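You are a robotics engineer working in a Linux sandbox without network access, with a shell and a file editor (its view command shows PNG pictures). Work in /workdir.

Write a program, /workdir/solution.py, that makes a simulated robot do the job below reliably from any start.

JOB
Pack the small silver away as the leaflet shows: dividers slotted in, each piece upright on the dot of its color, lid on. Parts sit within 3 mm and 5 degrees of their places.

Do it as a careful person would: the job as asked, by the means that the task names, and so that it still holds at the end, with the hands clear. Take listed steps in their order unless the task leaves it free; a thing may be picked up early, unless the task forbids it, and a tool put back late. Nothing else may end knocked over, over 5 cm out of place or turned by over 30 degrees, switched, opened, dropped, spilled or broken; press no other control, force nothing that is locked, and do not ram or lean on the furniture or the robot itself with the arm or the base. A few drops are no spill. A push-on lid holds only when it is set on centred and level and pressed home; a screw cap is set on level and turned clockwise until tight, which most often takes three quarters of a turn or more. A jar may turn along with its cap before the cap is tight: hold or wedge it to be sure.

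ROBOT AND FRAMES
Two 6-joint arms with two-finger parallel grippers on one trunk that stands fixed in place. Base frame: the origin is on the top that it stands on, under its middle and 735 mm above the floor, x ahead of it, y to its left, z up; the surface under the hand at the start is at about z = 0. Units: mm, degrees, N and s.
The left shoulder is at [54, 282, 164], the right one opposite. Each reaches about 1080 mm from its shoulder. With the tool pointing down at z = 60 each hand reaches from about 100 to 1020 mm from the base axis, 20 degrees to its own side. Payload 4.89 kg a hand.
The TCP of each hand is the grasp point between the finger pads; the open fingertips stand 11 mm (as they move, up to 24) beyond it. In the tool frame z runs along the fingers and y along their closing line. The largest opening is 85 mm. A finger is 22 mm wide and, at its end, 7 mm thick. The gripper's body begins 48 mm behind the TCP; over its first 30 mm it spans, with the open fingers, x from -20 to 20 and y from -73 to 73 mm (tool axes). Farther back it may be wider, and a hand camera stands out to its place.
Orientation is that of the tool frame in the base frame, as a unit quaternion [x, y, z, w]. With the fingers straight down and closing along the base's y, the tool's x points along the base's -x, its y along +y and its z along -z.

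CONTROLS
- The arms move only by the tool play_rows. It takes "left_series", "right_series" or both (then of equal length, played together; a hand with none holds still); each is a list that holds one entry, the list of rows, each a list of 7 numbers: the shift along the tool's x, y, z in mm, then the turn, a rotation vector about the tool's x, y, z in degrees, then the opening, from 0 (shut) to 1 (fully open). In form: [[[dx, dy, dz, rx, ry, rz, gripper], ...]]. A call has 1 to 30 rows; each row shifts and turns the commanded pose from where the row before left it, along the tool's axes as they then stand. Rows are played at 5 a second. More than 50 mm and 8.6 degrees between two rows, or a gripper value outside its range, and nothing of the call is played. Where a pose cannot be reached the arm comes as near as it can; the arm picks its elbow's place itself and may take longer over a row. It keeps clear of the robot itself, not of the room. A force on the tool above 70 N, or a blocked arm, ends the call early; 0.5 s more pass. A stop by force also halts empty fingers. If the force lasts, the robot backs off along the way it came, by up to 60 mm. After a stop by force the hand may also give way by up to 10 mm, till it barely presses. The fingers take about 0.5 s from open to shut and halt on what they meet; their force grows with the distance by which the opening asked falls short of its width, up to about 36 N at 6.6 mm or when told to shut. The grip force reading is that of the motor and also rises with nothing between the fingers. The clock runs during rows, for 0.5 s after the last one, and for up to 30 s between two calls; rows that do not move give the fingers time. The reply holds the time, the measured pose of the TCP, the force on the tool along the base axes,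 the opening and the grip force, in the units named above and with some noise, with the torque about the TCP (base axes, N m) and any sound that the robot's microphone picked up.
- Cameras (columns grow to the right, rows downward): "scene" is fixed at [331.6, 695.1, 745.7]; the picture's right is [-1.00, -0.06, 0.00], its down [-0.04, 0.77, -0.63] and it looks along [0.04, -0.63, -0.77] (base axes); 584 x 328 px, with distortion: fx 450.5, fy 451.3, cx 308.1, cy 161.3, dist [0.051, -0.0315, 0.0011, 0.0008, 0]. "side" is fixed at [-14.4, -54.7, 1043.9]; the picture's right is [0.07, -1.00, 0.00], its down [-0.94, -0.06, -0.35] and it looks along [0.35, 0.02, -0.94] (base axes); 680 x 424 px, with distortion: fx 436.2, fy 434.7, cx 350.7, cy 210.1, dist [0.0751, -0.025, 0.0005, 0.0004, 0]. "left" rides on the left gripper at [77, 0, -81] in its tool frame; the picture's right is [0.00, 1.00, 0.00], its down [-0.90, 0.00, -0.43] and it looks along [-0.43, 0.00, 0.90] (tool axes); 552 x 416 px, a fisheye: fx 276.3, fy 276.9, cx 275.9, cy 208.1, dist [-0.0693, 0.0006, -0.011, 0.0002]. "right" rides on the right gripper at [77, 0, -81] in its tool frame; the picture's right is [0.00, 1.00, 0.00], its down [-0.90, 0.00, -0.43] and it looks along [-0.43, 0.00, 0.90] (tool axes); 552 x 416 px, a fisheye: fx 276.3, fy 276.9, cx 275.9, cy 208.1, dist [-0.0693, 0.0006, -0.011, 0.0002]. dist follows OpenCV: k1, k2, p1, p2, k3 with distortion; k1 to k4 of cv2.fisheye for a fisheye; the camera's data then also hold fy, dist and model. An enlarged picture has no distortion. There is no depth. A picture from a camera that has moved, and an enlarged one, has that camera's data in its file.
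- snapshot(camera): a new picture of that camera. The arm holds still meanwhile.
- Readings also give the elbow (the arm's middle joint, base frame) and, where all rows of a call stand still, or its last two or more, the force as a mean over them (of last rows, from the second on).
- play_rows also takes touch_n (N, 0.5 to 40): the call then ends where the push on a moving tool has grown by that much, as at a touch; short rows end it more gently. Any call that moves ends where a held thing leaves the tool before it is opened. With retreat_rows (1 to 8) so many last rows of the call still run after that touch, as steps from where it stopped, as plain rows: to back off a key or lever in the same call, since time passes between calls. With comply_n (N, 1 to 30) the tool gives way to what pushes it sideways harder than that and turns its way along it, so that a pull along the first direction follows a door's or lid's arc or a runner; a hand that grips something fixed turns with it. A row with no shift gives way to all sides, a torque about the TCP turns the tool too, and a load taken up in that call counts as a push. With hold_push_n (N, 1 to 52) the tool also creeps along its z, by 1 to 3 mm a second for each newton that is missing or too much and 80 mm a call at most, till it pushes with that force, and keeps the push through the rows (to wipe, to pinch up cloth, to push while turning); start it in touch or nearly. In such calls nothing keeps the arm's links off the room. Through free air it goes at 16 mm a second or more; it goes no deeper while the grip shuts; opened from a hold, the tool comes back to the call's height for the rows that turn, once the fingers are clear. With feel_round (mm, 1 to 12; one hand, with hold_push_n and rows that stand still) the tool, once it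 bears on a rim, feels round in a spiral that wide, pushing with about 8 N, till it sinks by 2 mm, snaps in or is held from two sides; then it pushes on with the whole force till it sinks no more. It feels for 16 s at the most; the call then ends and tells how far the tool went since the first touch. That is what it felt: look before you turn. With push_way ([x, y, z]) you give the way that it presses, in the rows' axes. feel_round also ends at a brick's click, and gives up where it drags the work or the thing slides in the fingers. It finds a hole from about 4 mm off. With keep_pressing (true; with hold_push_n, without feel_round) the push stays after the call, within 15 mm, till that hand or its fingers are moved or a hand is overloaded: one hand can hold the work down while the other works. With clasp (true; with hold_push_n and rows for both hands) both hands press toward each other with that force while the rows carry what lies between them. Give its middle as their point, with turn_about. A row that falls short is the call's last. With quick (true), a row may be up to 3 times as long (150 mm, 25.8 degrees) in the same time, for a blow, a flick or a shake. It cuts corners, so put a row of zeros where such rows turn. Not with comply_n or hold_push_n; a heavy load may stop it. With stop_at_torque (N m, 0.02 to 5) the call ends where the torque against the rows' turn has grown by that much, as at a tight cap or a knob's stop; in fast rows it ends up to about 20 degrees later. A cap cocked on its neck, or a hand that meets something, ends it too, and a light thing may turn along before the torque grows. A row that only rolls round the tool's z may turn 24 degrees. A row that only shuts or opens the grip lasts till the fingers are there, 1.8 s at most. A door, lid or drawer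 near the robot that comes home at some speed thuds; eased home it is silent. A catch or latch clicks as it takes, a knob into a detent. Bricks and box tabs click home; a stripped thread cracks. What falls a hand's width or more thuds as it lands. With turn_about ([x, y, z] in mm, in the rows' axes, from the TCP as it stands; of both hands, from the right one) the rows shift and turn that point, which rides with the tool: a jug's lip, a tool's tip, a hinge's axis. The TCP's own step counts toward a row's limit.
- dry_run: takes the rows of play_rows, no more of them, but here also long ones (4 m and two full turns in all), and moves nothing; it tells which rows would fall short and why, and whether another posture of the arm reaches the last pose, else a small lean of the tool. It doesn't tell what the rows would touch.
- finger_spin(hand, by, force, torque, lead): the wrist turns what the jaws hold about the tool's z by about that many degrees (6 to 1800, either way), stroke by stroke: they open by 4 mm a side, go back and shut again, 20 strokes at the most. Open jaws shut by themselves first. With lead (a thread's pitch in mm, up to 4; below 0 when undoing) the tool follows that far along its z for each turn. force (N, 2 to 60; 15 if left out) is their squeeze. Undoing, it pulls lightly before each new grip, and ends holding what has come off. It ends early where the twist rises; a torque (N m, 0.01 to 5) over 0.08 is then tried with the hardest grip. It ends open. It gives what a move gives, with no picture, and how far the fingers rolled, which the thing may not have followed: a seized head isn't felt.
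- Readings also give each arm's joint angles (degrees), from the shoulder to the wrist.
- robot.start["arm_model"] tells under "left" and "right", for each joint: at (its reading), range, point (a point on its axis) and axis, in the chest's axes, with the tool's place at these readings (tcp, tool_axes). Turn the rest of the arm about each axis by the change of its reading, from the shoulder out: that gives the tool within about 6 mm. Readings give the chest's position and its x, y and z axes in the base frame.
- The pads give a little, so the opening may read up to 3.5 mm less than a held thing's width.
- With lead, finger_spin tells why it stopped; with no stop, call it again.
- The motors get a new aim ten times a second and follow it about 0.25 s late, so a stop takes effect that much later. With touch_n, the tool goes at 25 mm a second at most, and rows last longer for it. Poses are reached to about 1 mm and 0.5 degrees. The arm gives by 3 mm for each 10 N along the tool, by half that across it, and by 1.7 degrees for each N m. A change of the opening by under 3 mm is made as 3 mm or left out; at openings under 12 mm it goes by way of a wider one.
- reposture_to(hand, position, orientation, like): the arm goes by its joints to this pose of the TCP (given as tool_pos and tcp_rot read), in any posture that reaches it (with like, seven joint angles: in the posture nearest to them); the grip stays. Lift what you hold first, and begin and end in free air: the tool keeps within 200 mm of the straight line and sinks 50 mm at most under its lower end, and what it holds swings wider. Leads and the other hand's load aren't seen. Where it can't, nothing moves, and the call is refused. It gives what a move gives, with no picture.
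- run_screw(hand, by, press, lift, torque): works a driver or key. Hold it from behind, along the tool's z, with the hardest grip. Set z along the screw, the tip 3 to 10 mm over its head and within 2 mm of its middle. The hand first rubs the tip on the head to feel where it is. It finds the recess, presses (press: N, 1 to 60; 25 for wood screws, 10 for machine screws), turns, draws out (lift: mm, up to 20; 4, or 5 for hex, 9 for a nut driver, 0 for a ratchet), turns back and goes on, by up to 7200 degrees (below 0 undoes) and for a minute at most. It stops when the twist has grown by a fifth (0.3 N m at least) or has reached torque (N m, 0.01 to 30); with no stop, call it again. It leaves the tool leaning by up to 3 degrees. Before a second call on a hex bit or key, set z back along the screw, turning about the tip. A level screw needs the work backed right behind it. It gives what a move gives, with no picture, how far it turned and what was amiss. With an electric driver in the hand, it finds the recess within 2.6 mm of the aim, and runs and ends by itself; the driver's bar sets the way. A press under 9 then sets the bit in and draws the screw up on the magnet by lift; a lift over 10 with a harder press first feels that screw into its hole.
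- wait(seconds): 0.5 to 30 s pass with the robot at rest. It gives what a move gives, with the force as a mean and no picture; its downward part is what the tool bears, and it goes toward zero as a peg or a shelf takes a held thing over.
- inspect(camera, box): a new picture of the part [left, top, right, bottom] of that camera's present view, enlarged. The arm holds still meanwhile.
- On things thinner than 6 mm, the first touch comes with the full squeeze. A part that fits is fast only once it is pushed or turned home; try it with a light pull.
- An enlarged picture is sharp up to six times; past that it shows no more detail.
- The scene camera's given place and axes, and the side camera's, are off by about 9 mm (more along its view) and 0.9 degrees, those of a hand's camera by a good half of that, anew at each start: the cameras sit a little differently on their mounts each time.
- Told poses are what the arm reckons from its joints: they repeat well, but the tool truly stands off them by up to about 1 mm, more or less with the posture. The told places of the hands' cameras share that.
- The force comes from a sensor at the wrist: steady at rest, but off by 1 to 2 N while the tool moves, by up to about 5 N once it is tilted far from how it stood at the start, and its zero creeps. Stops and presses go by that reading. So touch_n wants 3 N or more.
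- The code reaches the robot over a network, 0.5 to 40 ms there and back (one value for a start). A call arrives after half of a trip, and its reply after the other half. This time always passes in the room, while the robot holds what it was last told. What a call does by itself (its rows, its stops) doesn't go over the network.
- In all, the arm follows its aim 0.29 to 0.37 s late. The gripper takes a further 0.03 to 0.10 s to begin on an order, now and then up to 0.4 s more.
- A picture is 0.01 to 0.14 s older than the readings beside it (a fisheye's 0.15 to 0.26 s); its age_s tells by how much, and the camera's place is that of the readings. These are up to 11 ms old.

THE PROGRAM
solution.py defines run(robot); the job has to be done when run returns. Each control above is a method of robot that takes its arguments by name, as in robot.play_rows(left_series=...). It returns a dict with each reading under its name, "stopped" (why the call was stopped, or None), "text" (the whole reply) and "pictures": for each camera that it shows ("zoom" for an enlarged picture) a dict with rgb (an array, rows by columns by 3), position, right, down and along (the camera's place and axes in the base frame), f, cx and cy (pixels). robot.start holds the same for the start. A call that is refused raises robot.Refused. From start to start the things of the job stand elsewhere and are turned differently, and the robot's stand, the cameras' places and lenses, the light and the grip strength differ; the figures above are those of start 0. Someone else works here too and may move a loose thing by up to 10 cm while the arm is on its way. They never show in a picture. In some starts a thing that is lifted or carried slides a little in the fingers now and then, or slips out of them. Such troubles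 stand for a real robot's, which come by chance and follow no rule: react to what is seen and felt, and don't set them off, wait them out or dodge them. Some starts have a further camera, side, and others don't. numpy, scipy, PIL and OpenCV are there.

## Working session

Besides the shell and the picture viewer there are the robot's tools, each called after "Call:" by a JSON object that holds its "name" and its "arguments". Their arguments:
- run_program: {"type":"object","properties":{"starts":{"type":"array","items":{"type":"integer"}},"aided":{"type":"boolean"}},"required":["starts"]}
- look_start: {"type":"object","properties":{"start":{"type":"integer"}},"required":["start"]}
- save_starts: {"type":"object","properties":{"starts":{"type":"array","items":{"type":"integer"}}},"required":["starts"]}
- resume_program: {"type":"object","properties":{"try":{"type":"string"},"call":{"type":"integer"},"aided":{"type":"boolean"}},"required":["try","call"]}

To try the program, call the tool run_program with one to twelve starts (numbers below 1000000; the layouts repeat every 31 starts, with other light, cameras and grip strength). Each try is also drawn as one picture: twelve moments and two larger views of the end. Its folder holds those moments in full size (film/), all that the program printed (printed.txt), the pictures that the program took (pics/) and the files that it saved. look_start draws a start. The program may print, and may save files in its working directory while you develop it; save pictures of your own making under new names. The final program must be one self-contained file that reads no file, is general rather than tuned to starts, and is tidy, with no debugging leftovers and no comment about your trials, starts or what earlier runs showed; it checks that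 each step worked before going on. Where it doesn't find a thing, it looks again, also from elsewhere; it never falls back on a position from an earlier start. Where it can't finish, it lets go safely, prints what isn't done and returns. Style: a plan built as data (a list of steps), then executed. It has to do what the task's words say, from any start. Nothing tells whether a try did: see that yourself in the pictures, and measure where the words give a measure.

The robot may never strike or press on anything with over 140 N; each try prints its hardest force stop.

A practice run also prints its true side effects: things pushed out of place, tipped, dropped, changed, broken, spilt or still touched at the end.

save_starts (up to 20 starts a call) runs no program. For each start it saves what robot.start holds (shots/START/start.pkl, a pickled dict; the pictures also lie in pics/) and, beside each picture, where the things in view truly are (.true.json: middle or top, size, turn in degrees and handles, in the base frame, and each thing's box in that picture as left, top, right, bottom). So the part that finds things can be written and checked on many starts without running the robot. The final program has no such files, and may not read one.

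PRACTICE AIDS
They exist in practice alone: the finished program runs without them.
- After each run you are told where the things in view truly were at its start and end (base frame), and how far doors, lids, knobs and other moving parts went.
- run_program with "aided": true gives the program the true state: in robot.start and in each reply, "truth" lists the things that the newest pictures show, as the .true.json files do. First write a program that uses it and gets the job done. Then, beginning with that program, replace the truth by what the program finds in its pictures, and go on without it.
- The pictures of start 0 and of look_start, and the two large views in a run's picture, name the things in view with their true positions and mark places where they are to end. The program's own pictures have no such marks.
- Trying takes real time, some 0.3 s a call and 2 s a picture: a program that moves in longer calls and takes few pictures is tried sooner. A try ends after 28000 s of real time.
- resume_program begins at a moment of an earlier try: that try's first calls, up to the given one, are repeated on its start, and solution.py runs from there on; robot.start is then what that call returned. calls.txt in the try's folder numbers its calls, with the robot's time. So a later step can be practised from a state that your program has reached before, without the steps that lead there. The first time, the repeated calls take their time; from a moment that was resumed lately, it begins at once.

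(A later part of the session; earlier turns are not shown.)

View /workdir/runs/047_start221/film.png

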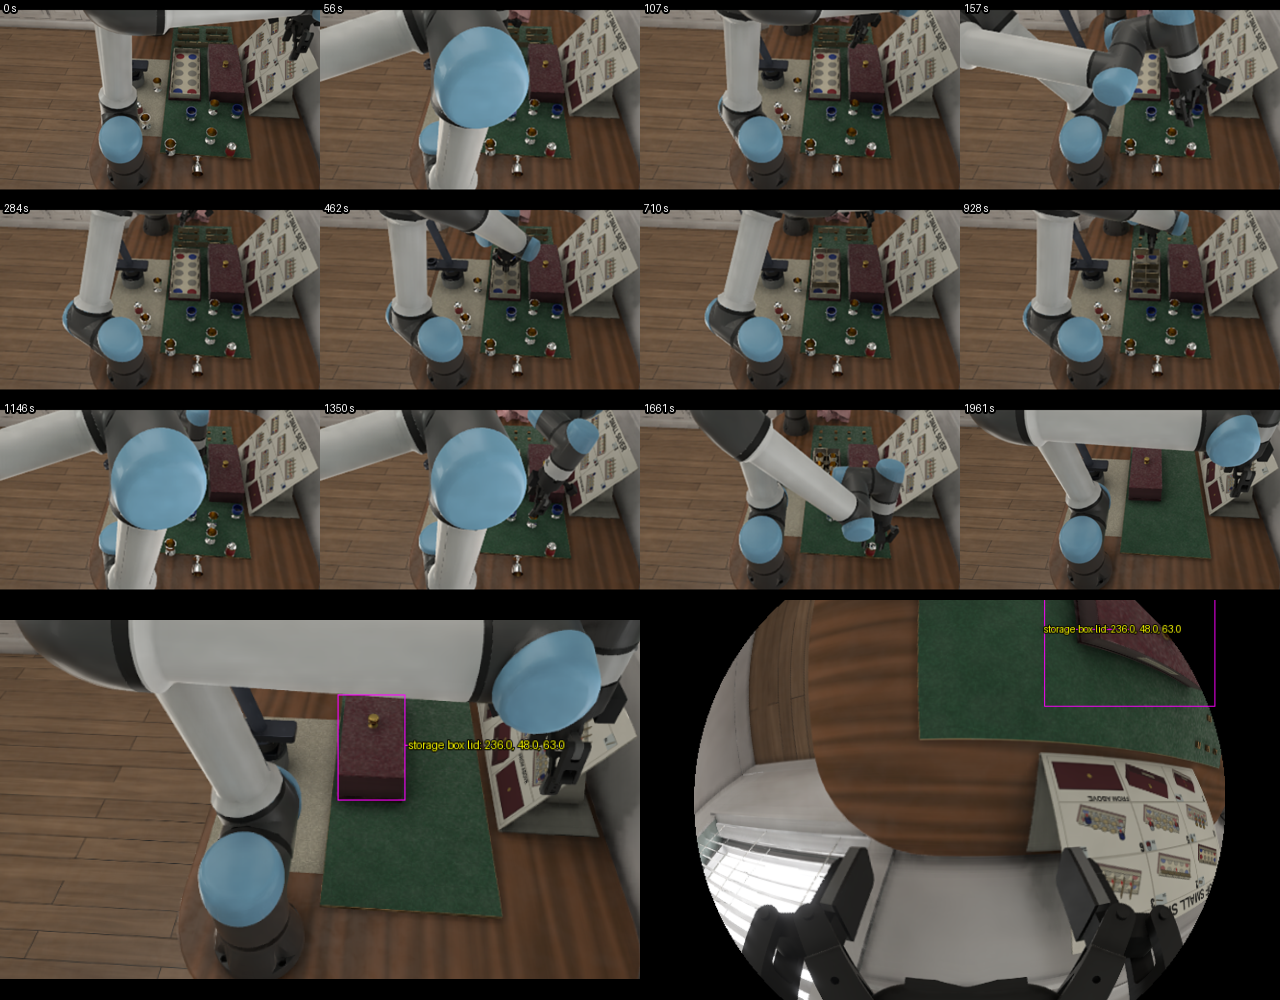

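Call:
{"name": "run_program", "arguments": {"starts": [227,228,229,230,231,232,233,234,235,236]}}

```text
start 227: the program ran to its end; ended at 3461 s after 2013 calls; force stops 0; side effects: none; picture: runs/048_start227/film.png
truly, at the start (base frame, mm): long divider middle [315.0, 257.0, 23.0], turned 0.0 degrees; short divider middle [240.0, 317.0, 23.0], turned 0.0 degrees; short divider middle [240.0, 377.0, 23.0], turned 0.0 degrees; short divider middle [390.0, 317.0, 23.0], turned 0.0 degrees; short divider middle [390.0, 377.0, 23.0], turned 0.0 degrees; salt cellar middle [226.0, -219.0, 32.0], turned -172.0 degrees; cordial cup middle [170.0, -172.0, 36.0], turned -2.0 degrees; cordial cup middle [506.0, -299.0, 18.0], turned -103.0 degrees; cordial cup middle [369.0, -148.0, 36.0], turned -47.0 degrees; pepper pot middle [57.0, -207.0, 28.0], turned 169.0 degrees; pepper pot middle [384.0, -344.0, 36.0], turned 17.0 degrees; cordial cup middle [203.0, -293.0, 36.0], turned 135.0 degrees; cordial cup middle [242.0, -388.0, 18.0], turned -172.0 degrees; cordial cup middle [293.0, -161.0, 36.0], turned -48.0 degrees; salt cellar middle [429.0, -158.0, 32.0], turned -90.0 degrees; storage box lid middle [403.0, 47.0, 52.0], turned -90.0 degrees
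truly, at the end (base frame, mm): long divider middle [235.0, 47.0, 35.0], turned -90.0 degrees; short divider middle [235.0, -40.0, 35.0], turned -180.0 degrees; short divider middle [235.0, 134.0, 35.0], turned 0.0 degrees; short divider middle [236.0, 18.0, 35.0], turned 0.0 degrees; short divider middle [236.0, 76.0, 35.0], turned 0.0 degrees; salt cellar middle [205.0, -70.0, 44.0], turned -76.0 degrees; cordial cup middle [204.0, -11.0, 48.0], turned 12.0 degrees; cordial cup middle [266.0, 105.0, 48.0], turned -120.0 degrees; cordial cup middle [204.0, 47.0, 48.0], turned -56.0 degrees; pepper pot middle [266.0, -69.0, 48.0], turned 63.0 degrees; pepper pot middle [204.0, 163.0, 48.0], turned -171.0 degrees; cordial cup middle [265.0, 47.0, 48.0], turned 90.0 degrees; cordial cup middle [204.0, 105.0, 48.0], turned 104.0 degrees; cordial cup middle [265.0, -11.0, 48.0], turned -72.0 degrees; salt cellar middle [265.0, 163.0, 44.0], turned -107.0 degrees; storage box lid middle [235.0, 48.0, 63.0], turned -90.0 degrees
pack long divider 1 of 1: the right arm was stopped in row 12 (right hand): the held thing left the tool; the commanded pose is now the measured one
pack long divider 1 of 1: the long divider is not between the fingers
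pack long divider 1 of 1: the long divider is not between the fingers
pack long divider 1 of 1: the long divider is no longer there
pack long divider 1 of 1: the left hand missed the long divider
pack long divider 1 of 1: the right hand missed the long divider
pack long divider 1 of 1: the left hand missed the long divider
pack long divider 1 of 1: the right arm did not get to its pose
pack long divider 1 of 1: the left hand missed the long divider
pack long divider 1 of 1: the left hand missed the long divider
pack long divider 1 of 1: the long divider is not between the fingers
pack short divider 3 of 4: the right arm was stopped in row 5 (right hand): the held thing left the tool; the commanded pose is now the measured one
pack salt cellar 1 of 2: the right arm was stopped in row 6 (right hand): the held thing left the tool; the commanded pose is now the measured one
The box is packed and its lid is on.

start 228: the program ran to its end; ended at 1618 s after 1089 calls; force stops 0; side effects: none; picture: runs/048_start228/film.png
truly, at the start (base frame, mm): long divider middle [315.0, 257.0, 23.0], turned 0.0 degrees; short divider middle [240.0, 317.0, 23.0], turned 0.0 degrees; short divider middle [240.0, 377.0, 23.0], turned 0.0 degrees; short divider middle [390.0, 317.0, 23.0], turned 0.0 degrees; short divider middle [390.0, 377.0, 23.0], turned 0.0 degrees; salt cellar middle [32.0, -150.0, 24.0], turned -85.0 degrees; cordial cup middle [94.0, -58.0, 28.0], turned -126.0 degrees; cordial cup middle [436.0, -325.0, 36.0], turned -25.0 degrees; cordial cup middle [362.0, -154.0, 36.0], turned 48.0 degrees; pepper pot middle [44.0, -247.0, 28.0], turned -167.0 degrees; pepper pot middle [329.0, -336.0, 36.0], turned 158.0 degrees; cordial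 cup middle [219.0, -199.0, 36.0], turned -30.0 degrees; cordial cup middle [233.0, -339.0, 36.0], turned 162.0 degrees; cordial cup middle [351.0, -233.0, 36.0], turned -90.0 degrees; salt cellar middle [429.0, -158.0, 32.0], turned -90.0 degrees; storage box lid middle [403.0, 47.0, 52.0], turned -90.0 degrees
truly, at the end (base frame, mm): long divider middle [235.0, 47.0, 35.0], turned -90.0 degrees; short divider middle [235.0, -40.0, 35.0], turned 0.0 degrees; short divider middle [236.0, 76.0, 35.0], turned 0.0 degrees; short divider middle [236.0, 18.0, 35.0], turned 0.0 degrees; short divider middle [235.0, 134.0, 35.0], turned 0.0 degrees; salt cellar middle [204.0, -70.0, 44.0], turned -63.0 degrees; cordial cup middle [206.0, -11.0, 48.0], turned -127.0 degrees; cordial cup middle [266.0, 104.0, 48.0], turned 42.0 degrees; cordial cup middle [266.0, -11.0, 48.0], turned 67.0 degrees; pepper pot middle [206.0, 164.0, 48.0], turned -130.0 degrees; pepper pot middle [265.0, -69.0, 48.0], turned -118.0 degrees; cordial cup middle [207.0, 47.0, 48.0], turned 4.0 degrees; cordial cup middle [206.0, 104.0, 48.0], turned -118.0 degrees; cordial cup middle [265.0, 47.0, 48.0], turned -85.0 degrees; salt cellar middle [265.0, 164.0, 44.0], turned -14.0 degrees; storage box lid middle [236.0, 46.0, 63.0], turned -90.0 degrees
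The box is packed and its lid is on.

start 229: the program ran to its end; ended at 1860 s after 1233 calls; force stops 0; side effects: none; picture: runs/048_start229/film.png
truly, at the start (base frame, mm): long divider middle [315.0, 257.0, 23.0], turned 0.0 degrees; short divider middle [240.0, 317.0, 23.0], turned 0.0 degrees; short divider middle [240.0, 377.0, 23.0], turned 0.0 degrees; short divider middle [390.0, 317.0, 23.0], turned 0.0 degrees; short divider middle [390.0, 377.0, 23.0], turned 0.0 degrees; salt cellar middle [232.0, -212.0, 32.0], turned -2.0 degrees; cordial cup middle [112.0, 159.0, 28.0], turned 69.0 degrees; cordial cup middle [527.0, -252.0, 19.0], turned 87.0 degrees; cordial cup middle [351.0, -158.0, 36.0], turned -90.0 degrees; pepper pot middle [229.0, -141.0, 36.0], turned 6.0 degrees; pepper pot middle [458.0, -305.0, 36.0], turned -156.0 degrees; cordial cup middle [116.0, -282.0, 18.0], turned -95.0 degrees; cordial cup middle [168.0, -347.0, 36.0], turned 22.0 degrees; cordial cup middle [116.0, -159.0, 19.0], turned -87.0 degrees; salt cellar middle [429.0, -158.0, 32.0], turned -90.0 degrees; storage box lid middle [403.0, 47.0, 52.0], turned -90.0 degrees
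truly, at the end (base frame, mm): long divider middle [235.0, 47.0, 35.0], turned -90.0 degrees; short divider middle [236.0, -40.0, 35.0], turned 0.0 degrees; short divider middle [235.0, 76.0, 35.0], turned 0.0 degrees; short divider middle [235.0, 18.0, 35.0], turned 0.0 degrees; short divider middle [236.0, 134.0, 35.0], turned 0.0 degrees; salt cellar middle [205.0, -69.0, 44.0], turned 44.0 degrees; cordial cup middle [205.0, -11.0, 48.0], turned 44.0 degrees; cordial cup middle [265.0, 104.0, 48.0], turned 135.0 degrees; cordial cup middle [264.0, -12.0, 48.0], turned -61.0 degrees; pepper pot middle [265.0, -69.0, 48.0], turned 70.0 degrees; pepper pot middle [204.0, 164.0, 48.0], turned -124.0 degrees; cordial cup middle [204.0, 105.0, 48.0], turned -126.0 degrees; cordial cup middle [206.0, 47.0, 48.0], turned 74.0 degrees; cordial cup middle [265.0, 47.0, 48.0], turned 19.0 degrees; salt cellar middle [265.0, 163.0, 44.0], turned -154.0 degrees; storage box lid middle [235.0, 47.0, 63.0], turned -90.0 degrees
pack cup 6 of 6: the left arm was stopped in row 14 (left hand): the held thing left the tool; the commanded pose is now the measured one
pack pepper pot 2 of 2: the right arm was stopped in row 14 (right hand): the held thing left the tool; the commanded pose is now the measured one
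pack salt cellar 1 of 2: the left arm was stopped in row 12 (left hand): the held thing left the tool; the commanded pose is now the measured one
The box is packed and its lid is on.

start 230: the program ran to its end; ended at 1480 s after 989 calls; force stops 0; side effects: none; picture: runs/048_start230/film.png
truly, at the start (base frame, mm): long divider middle [315.0, 257.0, 23.0], turned 0.0 degrees; short divider middle [240.0, 317.0, 23.0], turned 0.0 degrees; short divider middle [240.0, 377.0, 23.0], turned 0.0 degrees; short divider middle [390.0, 317.0, 23.0], turned 0.0 degrees; short divider middle [390.0, 377.0, 23.0], turned 0.0 degrees; salt cellar middle [111.0, -198.0, 24.0], turned -131.0 degrees; cordial cup middle [9.0, -239.0, 28.0], turned -85.0 degrees; cordial cup middle [413.0, -323.0, 36.0], turned -93.0 degrees; cordial cup middle [351.0, -158.0, 36.0], turned -90.0 degrees; pepper pot middle [269.0, -217.0, 36.0], turned 88.0 degrees; pepper pot middle [425.0, -257.0, 36.0], turned 179.0 degrees; cordial cup middle [80.0, 77.0, 28.0], turned 161.0 degrees; cordial cup middle [179.0, -335.0, 36.0], turned 132.0 degrees; cordial cup middle [330.0, -220.0, 36.0], turned 178.0 degrees; salt cellar middle [411.0, -161.0, 32.0], turned 71.0 degrees; storage box lid middle [403.0, 47.0, 52.0], turned -90.0 degrees
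truly, at the end (base frame, mm): long divider middle [235.0, 47.0, 35.0], turned -90.0 degrees; short divider middle [236.0, -40.0, 35.0], turned 0.0 degrees; short divider middle [236.0, 76.0, 35.0], turned 0.0 degrees; short divider middle [235.0, 18.0, 35.0], turned 0.0 degrees; short divider middle [236.0, 134.0, 35.0], turned 0.0 degrees; salt cellar middle [205.0, -69.0, 44.0], turned -139.0 degrees; cordial cup middle [265.0, 47.0, 48.0], turned -48.0 degrees; cordial cup middle [266.0, 105.0, 48.0], turned -58.0 degrees; cordial cup middle [265.0, -11.0, 48.0], turned -53.0 degrees; pepper pot middle [266.0, -69.0, 48.0], turned -16.0 degrees; pepper pot middle [205.0, 163.0, 48.0], turned -92.0 degrees; cordial cup middle [206.0, -11.0, 48.0], turned 134.0 degrees; cordial cup middle [206.0, 105.0, 48.0], turned 129.0 degrees; cordial cup middle [206.0, 47.0, 48.0], turned 179.0 degrees; salt cellar middle [265.0, 163.0, 44.0], turned 58.0 degrees; storage box lid middle [235.0, 46.0, 63.0], turned -90.0 degrees
The box is packed and its lid is on.

start 231: the program ran to its end; ended at 1472 s after 997 calls; force stops 0; side effects: none; picture: runs/048_start231/film.png
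truly, at the start (base frame, mm): long divider middle [315.0, 157.0, 23.0], turned 0.0 degrees; short divider middle [240.0, 217.0, 23.0], turned 0.0 degrees; short divider middle [240.0, 277.0, 23.0], turned 0.0 degrees; short divider middle [390.0, 217.0, 23.0], turned 0.0 degrees; short divider middle [390.0, 277.0, 23.0], turned 0.0 degrees; salt cellar middle [193.0, -390.0, 32.0], turned -1.0 degrees; cordial cup middle [120.0, -241.0, 19.0], turned 74.0 degrees; cordial cup middle [350.0, -443.0, 36.0], turned -22.0 degrees; cordial cup middle [352.0, -273.0, 36.0], turned 73.0 degrees; pepper pot middle [84.0, -144.0, 28.0], turned -6.0 degrees; pepper pot middle [461.0, -389.0, 36.0], turned 157.0 degrees; cordial cup middle [3.0, -298.0, 28.0], turned -157.0 degrees; cordial cup middle [261.0, -447.0, 36.0], turned -69.0 degrees; cordial cup middle [351.0, -333.0, 36.0], turned -90.0 degrees; salt cellar middle [429.0, -258.0, 32.0], turned -90.0 degrees; storage box lid middle [403.0, -53.0, 52.0], turned -90.0 degrees
truly, at the end (base frame, mm): long divider middle [235.0, -52.0, 35.0], turned -90.0 degrees; short divider middle [236.0, -140.0, 35.0], turned 0.0 degrees; short divider middle [236.0, -24.0, 35.0], turned 0.0 degrees; short divider middle [236.0, -82.0, 35.0], turned 0.0 degrees; short divider middle [235.0, 34.0, 35.0], turned 0.0 degrees; salt cellar middle [205.0, -168.0, 44.0], turned 170.0 degrees; cordial cup middle [265.0, 5.0, 48.0], turned 148.0 degrees; cordial cup middle [206.0, 5.0, 48.0], turned 78.0 degrees; cordial cup middle [204.0, -110.0, 48.0], turned 116.0 degrees; pepper pot middle [266.0, -169.0, 48.0], turned 77.0 degrees; pepper pot middle [205.0, 63.0, 48.0], turned -163.0 degrees; cordial cup middle [205.0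, -52.0, 48.0], turned -126.0 degrees; cordial cup middle [265.0, -52.0, 48.0], turned 15.0 degrees; cordial cup middle [265.0, -111.0, 48.0], turned -46.0 degrees; salt cellar middle [266.0, 64.0, 44.0], turned -115.0 degrees; storage box lid middle [235.0, -53.0, 63.0], turned -90.0 degrees
The box is packed and its lid is on.

start 232: the program ran to its end; ended at 1804 s after 1169 calls; force stops 0; side effects: none; picture: runs/048_start232/film.png
truly, at the start (base frame, mm): long divider middle [315.0, 257.0, 23.0], turned 0.0 degrees; short divider middle [240.0, 317.0, 23.0], turned 0.0 degrees; short divider middle [240.0, 377.0, 23.0], turned 0.0 degrees; short divider middle [390.0, 317.0, 23.0], turned 0.0 degrees; short divider middle [390.0, 377.0, 23.0], turned 0.0 degrees; salt cellar middle [217.0, -244.0, 32.0], turned -40.0 degrees; cordial cup middle [81.0, -92.0, 28.0], turned -168.0 degrees; cordial cup middle [428.0, -327.0, 36.0], turned -135.0 degrees; cordial cup middle [351.0, -158.0, 36.0], turned -90.0 degrees; pepper pot middle [139.0, -225.0, 32.0], turned -9.0 degrees; pepper pot middle [314.0, -344.0, 36.0], turned 71.0 degrees; cordial cup middle [109.0, -285.0, 18.0], turned 79.0 degrees; cordial cup middle [248.0, -312.0, 36.0], turned -141.0 degrees; cordial cup middle [222.0, -143.0, 36.0], turned 11.0 degrees; salt cellar middle [425.0, -178.0, 32.0], turned -135.0 degrees; storage box lid middle [403.0, 47.0, 52.0], turned -90.0 degrees
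truly, at the end (base frame, mm): long divider middle [236.0, 48.0, 35.0], turned -90.0 degrees; short divider middle [236.0, -40.0, 35.0], turned 0.0 degrees; short divider middle [236.0, 76.0, 35.0], turned 0.0 degrees; short divider middle [236.0, 18.0, 35.0], turned 0.0 degrees; short divider middle [236.0, 134.0, 35.0], turned 0.0 degrees; salt cellar middle [205.0, -70.0, 44.0], turned -89.0 degrees; cordial cup middle [205.0, 47.0, 48.0], turned 166.0 degrees; cordial cup middle [205.0, 104.0, 48.0], turned -104.0 degrees; cordial cup middle [265.0, -11.0, 48.0], turned -52.0 degrees; pepper pot middle [205.0, 163.0, 48.0], turned 121.0 degrees; pepper pot middle [264.0, -69.0, 48.0], turned -120.0 degrees; cordial cup middle [265.0, 105.0, 48.0], turned 84.0 degrees; cordial cup middle [265.0, 47.0, 48.0], turned -138.0 degrees; cordial cup middle [205.0, -11.0, 48.0], turned 22.0 degrees; salt cellar middle [264.0, 164.0, 44.0], turned -112.0 degrees; storage box lid middle [234.0, 47.0, 63.0], turned -90.0 degrees
pack long divider 1 of 1: the right arm was stopped in row 12 (right hand): the held thing left the tool; the commanded pose is now the measured one
pack long divider 1 of 1: the long divider sticks to the box
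The box is packed and its lid is on.

start 233: the program ran to its end; ended at 1481 s after 1008 calls; force stops 0; side effects: none; picture: runs/048_start233/film.png
truly, at the start (base frame, mm): long divider middle [315.0, 257.0, 23.0], turned 0.0 degrees; short divider middle [240.0, 317.0, 23.0], turned 0.0 degrees; short divider middle [240.0, 377.0, 23.0], turned 0.0 degrees; short divider middle [390.0, 317.0, 23.0], turned 0.0 degrees; short divider middle [390.0, 377.0, 23.0], turned 0.0 degrees; salt cellar middle [48.0, -201.0, 24.0], turned -113.0 degrees; cordial cup middle [169.0, -174.0, 36.0], turned 4.0 degrees; cordial cup middle [397.0, -243.0, 36.0], turned 83.0 degrees; cordial cup middle [351.0, -158.0, 36.0], turned -90.0 degrees; pepper pot middle [299.0, -190.0, 36.0], turned 1.0 degrees; pepper pot middle [385.0, -301.0, 36.0], turned -91.0 degrees; cordial cup middle [232.0, -383.0, 18.0], turned 3.0 degrees; cordial cup middle [93.0, -130.0, 28.0], turned -116.0 degrees; salt cellar middle [429.0, -158.0, 32.0], turned -90.0 degrees; storage box lid middle [403.0, 47.0, 52.0], turned -90.0 degrees; silver box leaflet middle [594.0, 38.0, 133.0], turned -92.0 degrees
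truly, at the end (base frame, mm): long divider middle [236.0, 47.0, 35.0], turned -90.0 degrees; short divider middle [235.0, -40.0, 35.0], turned 0.0 degrees; short divider middle [236.0, 76.0, 35.0], turned 0.0 degrees; short divider middle [236.0, 18.0, 35.0], turned 0.0 degrees; short divider middle [235.0, 134.0, 35.0], turned 0.0 degrees; salt cellar middle [204.0, -70.0, 44.0], turned -62.0 degrees; cordial cup middle [264.0, 46.0, 48.0], turned -1.0 degrees; cordial cup middle [205.0, 104.0, 48.0], turned 136.0 degrees; cordial cup middle [265.0, -12.0, 48.0], turned -68.0 degrees; pepper pot middle [264.0, -71.0, 48.0], turned 62.0 degrees; pepper pot middle [205.0, 163.0, 48.0], turned -22.0 degrees; cordial cup middle [205.0, -11.0, 48.0], turned -79.0 degrees; cordial cup middle [266.0, 104.0, 48.0], turned -42.0 degrees; cordial cup middle [205.0, 47.0, 48.0], turned -105.0 degrees; salt cellar middle [265.0, 163.0, 44.0], turned -97.0 degrees; storage box lid middle [236.0, 46.0, 63.0], turned -90.0 degrees
The box is packed and its lid is on.

start 234: the program ran to its end; ended at 1484 s after 1022 calls; force stops 0; side effects: none; picture: runs/048_start234/film.png
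truly, at the start (base frame, mm): long divider middle [315.0, 157.0, 23.0], turned 0.0 degrees; short divider middle [240.0, 217.0, 23.0], turned 0.0 degrees; short divider middle [240.0, 277.0, 23.0], turned 0.0 degrees; short divider middle [390.0, 217.0, 23.0], turned 0.0 degrees; short divider middle [390.0, 277.0, 23.0], turned 0.0 degrees; salt cellar middle [317.0, -329.0, 32.0], turned 99.0 degrees; cordial cup middle [47.0, -236.0, 28.0], turned 161.0 degrees; cordial cup middle [411.0, -366.0, 36.0], turned 105.0 degrees; cordial cup middle [351.0, -258.0, 36.0], turned -90.0 degrees; pepper pot middle [189.0, -252.0, 36.0], turned 103.0 degrees; pepper pot middle [449.0, -429.0, 36.0], turned 157.0 degrees; cordial cup middle [60.0, -118.0, 28.0], turned 178.0 degrees; cordial cup middle [228.0, -428.0, 36.0], turned -57.0 degrees; cordial cup middle [263.0, -262.0, 36.0], turned 70.0 degrees; salt cellar middle [458.0, -269.0, 32.0], turned -95.0 degrees; storage box lid middle [403.0, -53.0, 52.0], turned -90.0 degrees
truly, at the end (base frame, mm): long divider middle [236.0, -53.0, 35.0], turned -90.0 degrees; short divider middle [236.0, -140.0, 35.0], turned 0.0 degrees; short divider middle [236.0, -24.0, 35.0], turned 0.0 degrees; short divider middle [237.0, -82.0, 35.0], turned 0.0 degrees; short divider middle [237.0, 34.0, 35.0], turned 0.0 degrees; salt cellar middle [205.0, -169.0, 44.0], turned 102.0 degrees; cordial cup middle [206.0, -53.0, 48.0], turned 137.0 degrees; cordial cup middle [206.0, 6.0, 48.0], turned 173.0 degrees; cordial cup middle [265.0, -54.0, 48.0], turned -30.0 degrees; pepper pot middle [266.0, -169.0, 48.0], turned -35.0 degrees; pepper pot middle [206.0, 62.0, 48.0], turned -151.0 degrees; cordial cup middle [205.0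, -111.0, 48.0], turned 162.0 degrees; cordial cup middle [265.0, 5.0, 48.0], turned 35.0 degrees; cordial cup middle [265.0, -110.0, 48.0], turned 78.0 degrees; salt cellar middle [265.0, 61.0, 44.0], turned -136.0 degrees; storage box lid middle [235.0, -53.0, 63.0], turned -90.0 degrees
The box is packed and its lid is on.

start 235: the program ran to its end; ended at 1756 s after 1166 calls; force stops 0; side effects: none; picture: runs/048_start235/film.png
truly, at the start (base frame, mm): long divider middle [315.0, 257.0, 23.0], turned 0.0 degrees; short divider middle [240.0, 317.0, 23.0], turned 0.0 degrees; short divider middle [240.0, 377.0, 23.0], turned 0.0 degrees; short divider middle [390.0, 317.0, 23.0], turned 0.0 degrees; short divider middle [390.0, 377.0, 23.0], turned 0.0 degrees; salt cellar middle [341.0, -219.0, 32.0], turned 72.0 degrees; cordial cup middle [276.0, -258.0, 36.0], turned -21.0 degrees; cordial cup middle [389.0, -346.0, 36.0], turned 28.0 degrees; cordial cup middle [351.0, -158.0, 36.0], turned -90.0 degrees; pepper pot middle [103.0, -88.0, 28.0], turned -133.0 degrees; pepper pot middle [431.0, -286.0, 36.0], turned -87.0 degrees; cordial cup middle [2.0, -172.0, 28.0], turned 146.0 degrees; cordial cup middle [175.0, -340.0, 36.0], turned 22.0 degrees; cordial cup middle [246.0, -178.0, 36.0], turned -89.0 degrees; salt cellar middle [429.0, -158.0, 32.0], turned -90.0 degrees; storage box lid middle [403.0, 47.0, 52.0], turned -90.0 degrees
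truly, at the end (base frame, mm): long divider middle [235.0, 47.0, 35.0], turned -90.0 degrees; short divider middle [236.0, -41.0, 35.0], turned 0.0 degrees; short divider middle [236.0, 76.0, 35.0], turned 0.0 degrees; short divider middle [236.0, 18.0, 35.0], turned 0.0 degrees; short divider middle [235.0, 134.0, 35.0], turned 0.0 degrees; salt cellar middle [205.0, -69.0, 44.0], turned -98.0 degrees; cordial cup middle [265.0, 46.0, 48.0], turned 43.0 degrees; cordial cup middle [265.0, 104.0, 48.0], turned 62.0 degrees; cordial cup middle [265.0, -11.0, 48.0], turned -89.0 degrees; pepper pot middle [264.0, -69.0, 48.0], turned -159.0 degrees; pepper pot middle [206.0, 162.0, 48.0], turned -96.0 degrees; cordial cup middle [205.0, 47.0, 48.0], turned 124.0 degrees; cordial cup middle [206.0, 104.0, 48.0], turned 79.0 degrees; cordial cup middle [205.0, -11.0, 48.0], turned -64.0 degrees; salt cellar middle [264.0, 163.0, 44.0], turned -9.0 degrees; storage box lid middle [235.0, 46.0, 63.0], turned -90.0 degrees
pack long divider 1 of 1: the long divider has slid in the fingers
pack long divider 1 of 1: the long divider is no longer there
The box is packed and its lid is on.

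start 236: the program ran to its end; ended at 1567 s after 1044 calls; force stops 0; side effects: none; picture: runs/048_start236/film.png
truly, at the start (base frame, mm): long divider middle [315.0, 257.0, 23.0], turned 0.0 degrees; short divider middle [240.0, 317.0, 23.0], turned 0.0 degrees; short divider middle [240.0, 377.0, 23.0], turned 0.0 degrees; short divider middle [390.0, 317.0, 23.0], turned 0.0 degrees; short divider middle [390.0, 377.0, 23.0], turned 0.0 degrees; salt cellar middle [214.0, -291.0, 32.0], turned 121.0 degrees; cordial cup middle [118.0, -54.0, 28.0], turned -164.0 degrees; cordial cup middle [461.0, -272.0, 36.0], turned -171.0 degrees; cordial cup middle [351.0, -158.0, 36.0], turned -90.0 degrees; pepper pot middle [51.0, -92.0, 28.0], turned 155.0 degrees; pepper pot middle [386.0, -374.0, 32.0], turned 177.0 degrees; cordial cup middle [191.0, -191.0, 36.0], turned -42.0 degrees; cordial cup middle [273.0, -308.0, 36.0], turned -90.0 degrees; cordial cup middle [284.0, -197.0, 36.0], turned -156.0 degrees; salt cellar middle [429.0, -158.0, 32.0], turned -90.0 degrees; storage box lid middle [403.0, 47.0, 52.0], turned -90.0 degrees
truly, at the end (base frame, mm): long divider middle [236.0, 47.0, 35.0], turned -90.0 degrees; short divider middle [236.0, -40.0, 35.0], turned 0.0 degrees; short divider middle [236.0, 76.0, 35.0], turned 0.0 degrees; short divider middle [236.0, 18.0, 35.0], turned 0.0 degrees; short divider middle [236.0, 134.0, 35.0], turned 0.0 degrees; salt cellar middle [204.0, -70.0, 44.0], turned 90.0 degrees; cordial cup middle [206.0, -11.0, 48.0], turned -169.0 degrees; cordial cup middle [266.0, 106.0, 48.0], turned -58.0 degrees; cordial cup middle [265.0, -10.0, 48.0], turned -70.0 degrees; pepper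 pot middle [207.0, 162.0, 48.0], turned -29.0 degrees; pepper pot middle [265.0, -69.0, 48.0], turned 40.0 degrees; cordial cup middle [205.0, 47.0, 48.0], turned -37.0 degrees; cordial cup middle [206.0, 105.0, 48.0], turned 0.0 degrees; cordial cup middle [266.0, 47.0, 48.0], turned -95.0 degrees; salt cellar middle [265.0, 162.0, 44.0], turned -109.0 degrees; storage box lid middle [235.0, 47.0, 63.0], turned -90.0 degrees
pack pepper pot 1 of 2: the pepper pot is not between the fingers
pack pepper pot 2 of 2: a pepper pot is not where it was
The box is packed and its lid is on.
```

View /workdir/runs/048_start227/film.png

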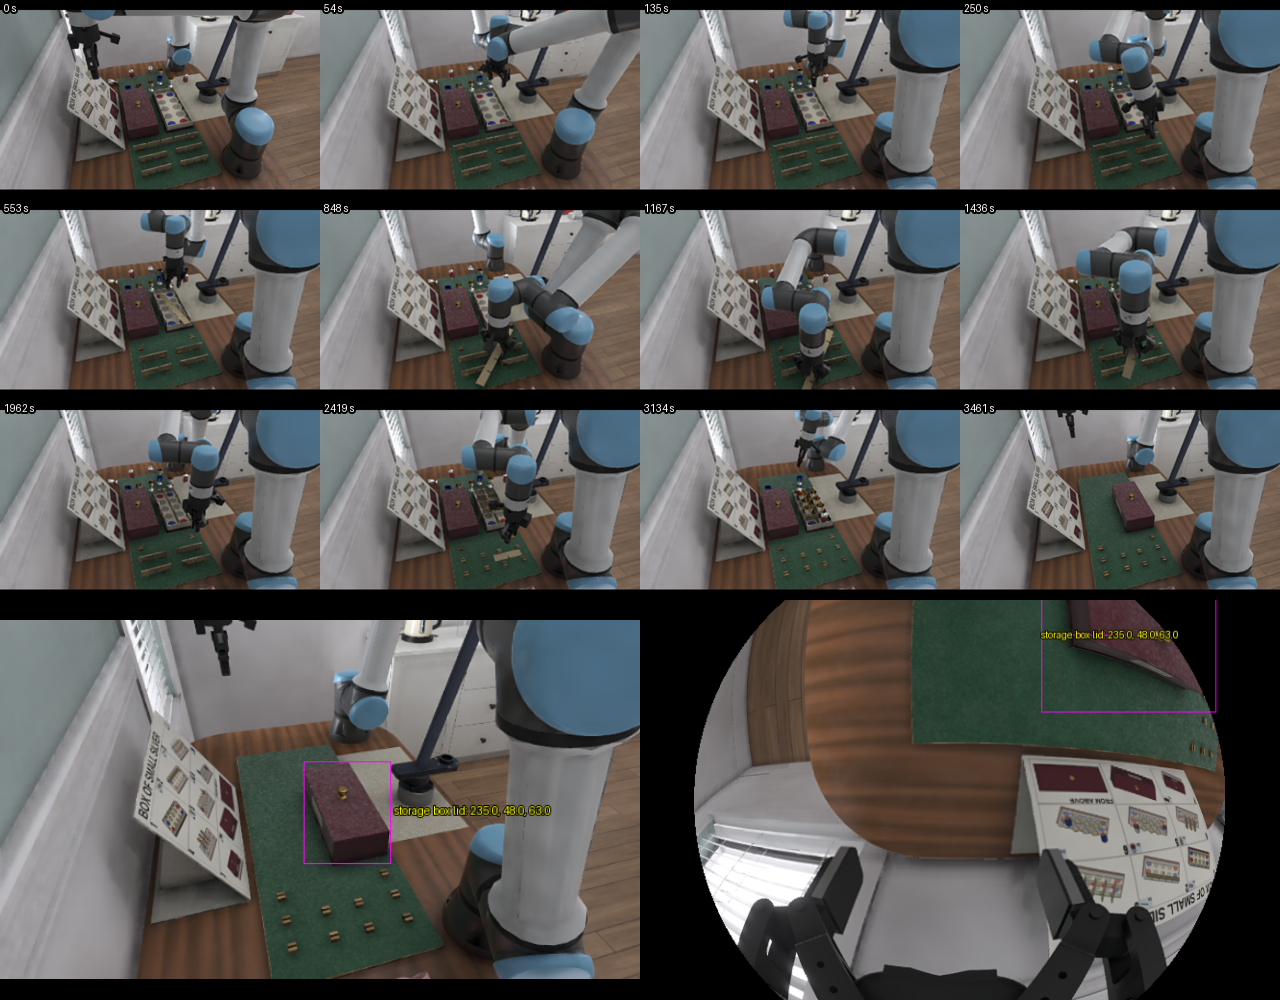

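```bash
cd /workdir && cat runs/048_start227/printed.txt | cut -c1-200; ls runs/048_start227 runs/048_start227/film; ls runs/048_start227/pics | wc -l; head -5 runs/048_start227/calls.txt | cut -c1-250; cat src/80_job.py
```

```text
pack long divider 1 of 1: the right arm was stopped in row 12 (right hand): the held thing left the tool; the commanded pose is now the measured one
pack long divider 1 of 1: the long divider is not between the fingers
pack long divider 1 of 1: the long divider is not between the fingers
pack long divider 1 of 1: the long divider is no longer there
pack long divider 1 of 1: the left hand missed the long divider
pack long divider 1 of 1: the right hand missed the long divider
pack long divider 1 of 1: the left hand missed the long divider
pack long divider 1 of 1: the right arm did not get to its pose
pack long divider 1 of 1: the left hand missed the long divider
pack long divider 1 of 1: the left hand missed the long divider
pack long divider 1 of 1: the long divider is not between the fingers
pack short divider 3 of 4: the right arm was stopped in row 5 (right hand): the held thing left the tool; the commanded pose is now the measured one
pack salt cellar 1 of 2: the right arm was stopped in row 6 (right hand): the held thing left the tool; the commanded pose is now the measured one
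The box is packed and its lid is on.
runs/048_start227:
calls.txt
film
film.png
pics
printed.txt
solution.py

runs/048_start227/film:
00_0s.png
01_54s.png
02_135s.png
03_250s.png
04_553s.png
05_848s.png
06_1167s.png
07_1436s.png
08_1962s.png
09_2419s.png
10_3134s.png
11_3461s.png
720
1 6.8 s play_rows
2 8.3 s play_rows
3 9.3 s wait
4 11.1 s play_rows
5 12.1 s wait
# ---------------------------------------------------------------- the job

ALLOWED_SHIFT, ALLOWED_TURN = 2.0, 3.5
ATTEMPTS, MOVES_AN_ATTEMPT = 14, 9


def places_for(*kinds):
    return [(kind, number) for kind in kinds for number in range(COUNTS[kind])]


class Packer(Handler):
    """Carries out the steps of the plan."""

    def __init__(self, robot):
        super().__init__(robot)
        self.upset = False

    def home_of(self, kind, number):
        """A place in the box's frame."""
        if kind in PIECES:
            dots = [dot for dot, taker in zip(DOTS, self.dot_kinds) if taker == kind]
            return pose_of(dots[number] + MODELS[kind].height / 2 * UP)
        return SEATS[kind][number]

    def off_place(self, thing, goal):
        """A thing's shift from its goal, and the turn as far as that matters."""
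        turns = [apart(goal @ symmetry, thing.pose)[1] for symmetry in Slab.symmetries]
        return (inverse(goal) @ thing.pose)[:3, 3], thing.tilt if thing.kind in PIECES else min(turns)

    def looks_in_place(self, thing, goal):
        shift, turn = self.off_place(thing, goal)
        return np.linalg.norm(shift) < ALLOWED_SHIFT and turn < ALLOWED_TURN

    def feels_in_place(self, thing, goal):
        """Whether a divider is in its slots and, once pressed, stands on the box's floor at both ends."""
        shift, turn = self.off_place(thing, goal)
        if np.linalg.norm(shift[:2]) > 4 or turn > 15:
            return False
        thing.pose = goal
        heights = self.feel_ends(thing)
        if min(heights) < -5:
            self.lose(thing)
        if max(heights) > 2.5:
            slope = np.diff(heights)[0] / np.diff(thing.model.press_places)[0]
            thing.pose = nudged(goal, (0, 0, np.mean(heights), 0, -np.degrees(np.arctan(slope)), 0))
        return max(heights) <= 2.5

    def is_in_place(self, thing, goal):
        """Checks where a thing is: a divider in the box by touch, anything else by sight."""
        if thing.kind in DIVIDERS and self.feels_in_place(thing, goal):
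            return True
        if not self.examine(thing):
            self.lose(thing)
        return thing.kind not in DIVIDERS and self.looks_in_place(thing, goal)

    def choose(self, kind, home):
        """The thing to put in this place: the one that is there already, else the nearest.

        Awkward ones come last, but a divider that lies on the box comes first, as it is in the way of the others."""
        def trouble(thing):
            distance, lying = apart(thing.pose, self.box @ home)[0], thing.tilt > 8 and thing.centre[2] < 40
            if kind in DIVIDERS and self.beside_box(thing.centre) < 25:
                return distance - 500
            return distance + 300 * lying + 500 * thing.snags * (thing.home is None)

        free = [thing for thing in self.things if thing.home is None or np.allclose(thing.home, home)]
        return min((thing for thing in free if thing.kind == kind), key=trouble)

    def catch_up(self):
        """After a mishap, looks for the box and the lid, and for whatever has gone missing."""
        if self.upset:
            self.things = [thing for thing in self.things if thing.kind != "lid" or self.examine(thing)]
            self.find_box()
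            self.upset = False
        self.find_missing()

    def pack(self, kind, number):
        """Gets a thing of this kind into its place and sees that it is there."""
        self.catch_up()
        home = self.home_of(kind, number)
        thing, goal = self.choose(kind, home), self.box @ home
        for _ in range(MOVES_AN_ATTEMPT):
            if self.is_in_place(thing, goal):
                thing.home, self.slides = home, 0
                return
            move = None if thing.is_fallen_divider else self.next_move(thing, goal)
            if not thing.is_fallen_divider and (move is None or move.cost > 22) and self.make_room(thing, goal):
                continue
            if move is not None:
                self.pick(thing, move.grasp, move.fetch)
                self.put(move.goals)
            elif kind in DIVIDERS:
                self.stand_up(thing)
            else:
                thing.snags += 1
                raise Trouble(f"no way to take the {kind}")
        raise Trouble(f"the {kind} does not stay in its place")

    def check_pieces(self):
        """Looks at the pieces in the box once more and puts right those that are not on their dots."""
        self.find_box()
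        wrong = []
        for side in (-1, 1):
            corners = apply(self.box, rectangle_edges(62, 78, 25).points + (0, 72 * side, 0))
            views = self.look(corners, 250, (14, 26), 3)
            for kind, number in places_for(*PIECES):
                home = self.home_of(kind, number)
                thing, in_view = self.choose(kind, home), side * (home[1, 3] + 1) > 0
                if in_view and not (self.measure(thing, views) and self.looks_in_place(thing, self.box @ home)):
                    wrong.append((kind, number))
        for kind, number in wrong:
            self.pack(kind, number)

    def close_box(self):
        self.catch_up()
        if self.beside_box(self.choose("lid", SEATS["lid"][0]).centre) > 50:
            self.check_pieces()
        self.pack("lid", 0)

    def clear_hands(self):
        for hand in self.hands():
            self.arms[hand].set_jaw(FULL_OPENING)
            if np.abs(self.arms[hand].joints - PARKED).max() > 3:
                self.swing(self.arms[hand], READY)

    def carry_out(self, step):
        """Tries a step till it works; gives False if it does not."""
        for _ in range(ATTEMPTS):
            try:
                if self.hand:
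                    self.recover()
                step.action(self, *step.details)
                return True
            except (Trouble, self.robot.Refused, ValueError, cv2.error) as trouble:
                print(f"{step.name}: {trouble}")
                self.upset = True
        return False


@dataclass
class Step:
    name: str
    action: callable
    details: tuple = ()


def make_plan():
    """The steps in the leaflet's order."""
    return [Step("find the box and the things", Packer.get_to_know),
            *[Step(f"pack {kind} {number + 1} of {COUNTS[kind]}", Packer.pack, (kind, number))
              for kind, number in places_for(*DIVIDERS, *PIECES)],
            Step("check the pieces and put the lid on", Packer.close_box),
            Step("take the hands away", Packer.clear_hands)]


def run(robot):
    packer, plan = Packer(robot), make_plan()
    for k, step in enumerate(plan):
        if not packer.carry_out(step):
            packer.carry_out(plan[-1])
            print("Not done: " + "; ".join(left.name for left in plan[k:-1] or plan[k:]))
            return
    print("The box is packed and its lid is on.")
```

```bash
cd /workdir && cmp solution.py runs/048_start236/solution.py && echo "same file as the last tries" && python3 -m py_compile solution.py && python3 unused.py; grep -nEi "trial|earlier|debug|todo|truth|start [0-9]|runs?/|pickle|open\(" solution.py | cut -c1-170; echo ---; grep -n "print(" solution.py; echo ---; grep -n "^import\|^from" solution.py; echo ---; for d in runs/048_start*; do echo "$d left_tool=$(grep -c 'left the tool' $d/printed.txt) not_between=$(grep -c 'not between' $d/printed.txt) slid=$(grep -c 'has slid' $d/printed.txt) missed=$(grep -c 'missed' $d/printed.txt) moved=$(grep -cE 'not where it was|no longer there'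 $d/printed.txt) all=$(($(wc -l < $d/printed.txt)-1))"; done
```

```text
same file as the last tries
unused defs ['run']
unused attrs set()
2673 lines; >120: 0 >130: 0 max 120
['# Its frame lies in the middle of its floor, with y along its length.', "# A thing's frame lies at its middle, with z up when it stands as it should.", "home: np.ndarray = None  # its place in the box's frame, once it is packed", 'snags: int = 0  # how often it could not be taken']
549:            trial = nudged(frame, step) @ offset
550:            return np.concatenate([s.misses(trial) for s in sightings] + [0.3 * values / slack[free]])
862:    """Leaves out the points that this eye sees close beside earlier ones."""
1598:    def look(self, points, distance, slants, count, subject=None, hands=None, zoom=True, earlier=()):
1599:        """Pictures of these points from directions that lie well apart, also from those of the earlier ones."""
1614:            for view in [*earlier, *views]:
1817:            views += self.look(thing.corners(16), distance, (22, 34), 2, thing, earlier=views)
---
2644:                print(f"{step.name}: {trouble}")
2670:            print("Not done: " + "; ".join(left.name for left in plan[k:-1] or plan[k:]))
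2672:    print("The box is packed and its lid is on.")
---
5:import contextlib
6:import functools
7:import itertools
8:from collections import Counter
9:from dataclasses import dataclass, replace
11:import cv2
12:import numpy as np
13:from scipy import ndimage
14:from scipy.optimize import least_squares
15:from scipy.spatial.distance import cdist
16:from scipy.spatial.transform import Rotation
---
runs/048_start227 left_tool=3 not_between=3 slid=0 missed=5 moved=1 all=13
runs/048_start228 left_tool=0 not_between=0 slid=0 missed=0 moved=0 all=0
runs/048_start229 left_tool=3 not_between=0 slid=0 missed=0 moved=0 all=3
runs/048_start230 left_tool=0 not_between=0 slid=0 missed=0 moved=0 all=0
runs/048_start231 left_tool=0 not_between=0 slid=0 missed=0 moved=0 all=0
runs/048_start232 left_tool=1 not_between=0 slid=0 missed=0 moved=0 all=2
runs/048_start233 left_tool=0 not_between=0 slid=0 missed=0 moved=0 all=0
runs/048_start234 left_tool=0 not_between=0 slid=0 missed=0 moved=0 all=0
runs/048_start235 left_tool=0 not_between=0 slid=1 missed=0 moved=1 all=2
runs/048_start236 left_tool=0 not_between=1 slid=0 missed=0 moved=1 all=2
```

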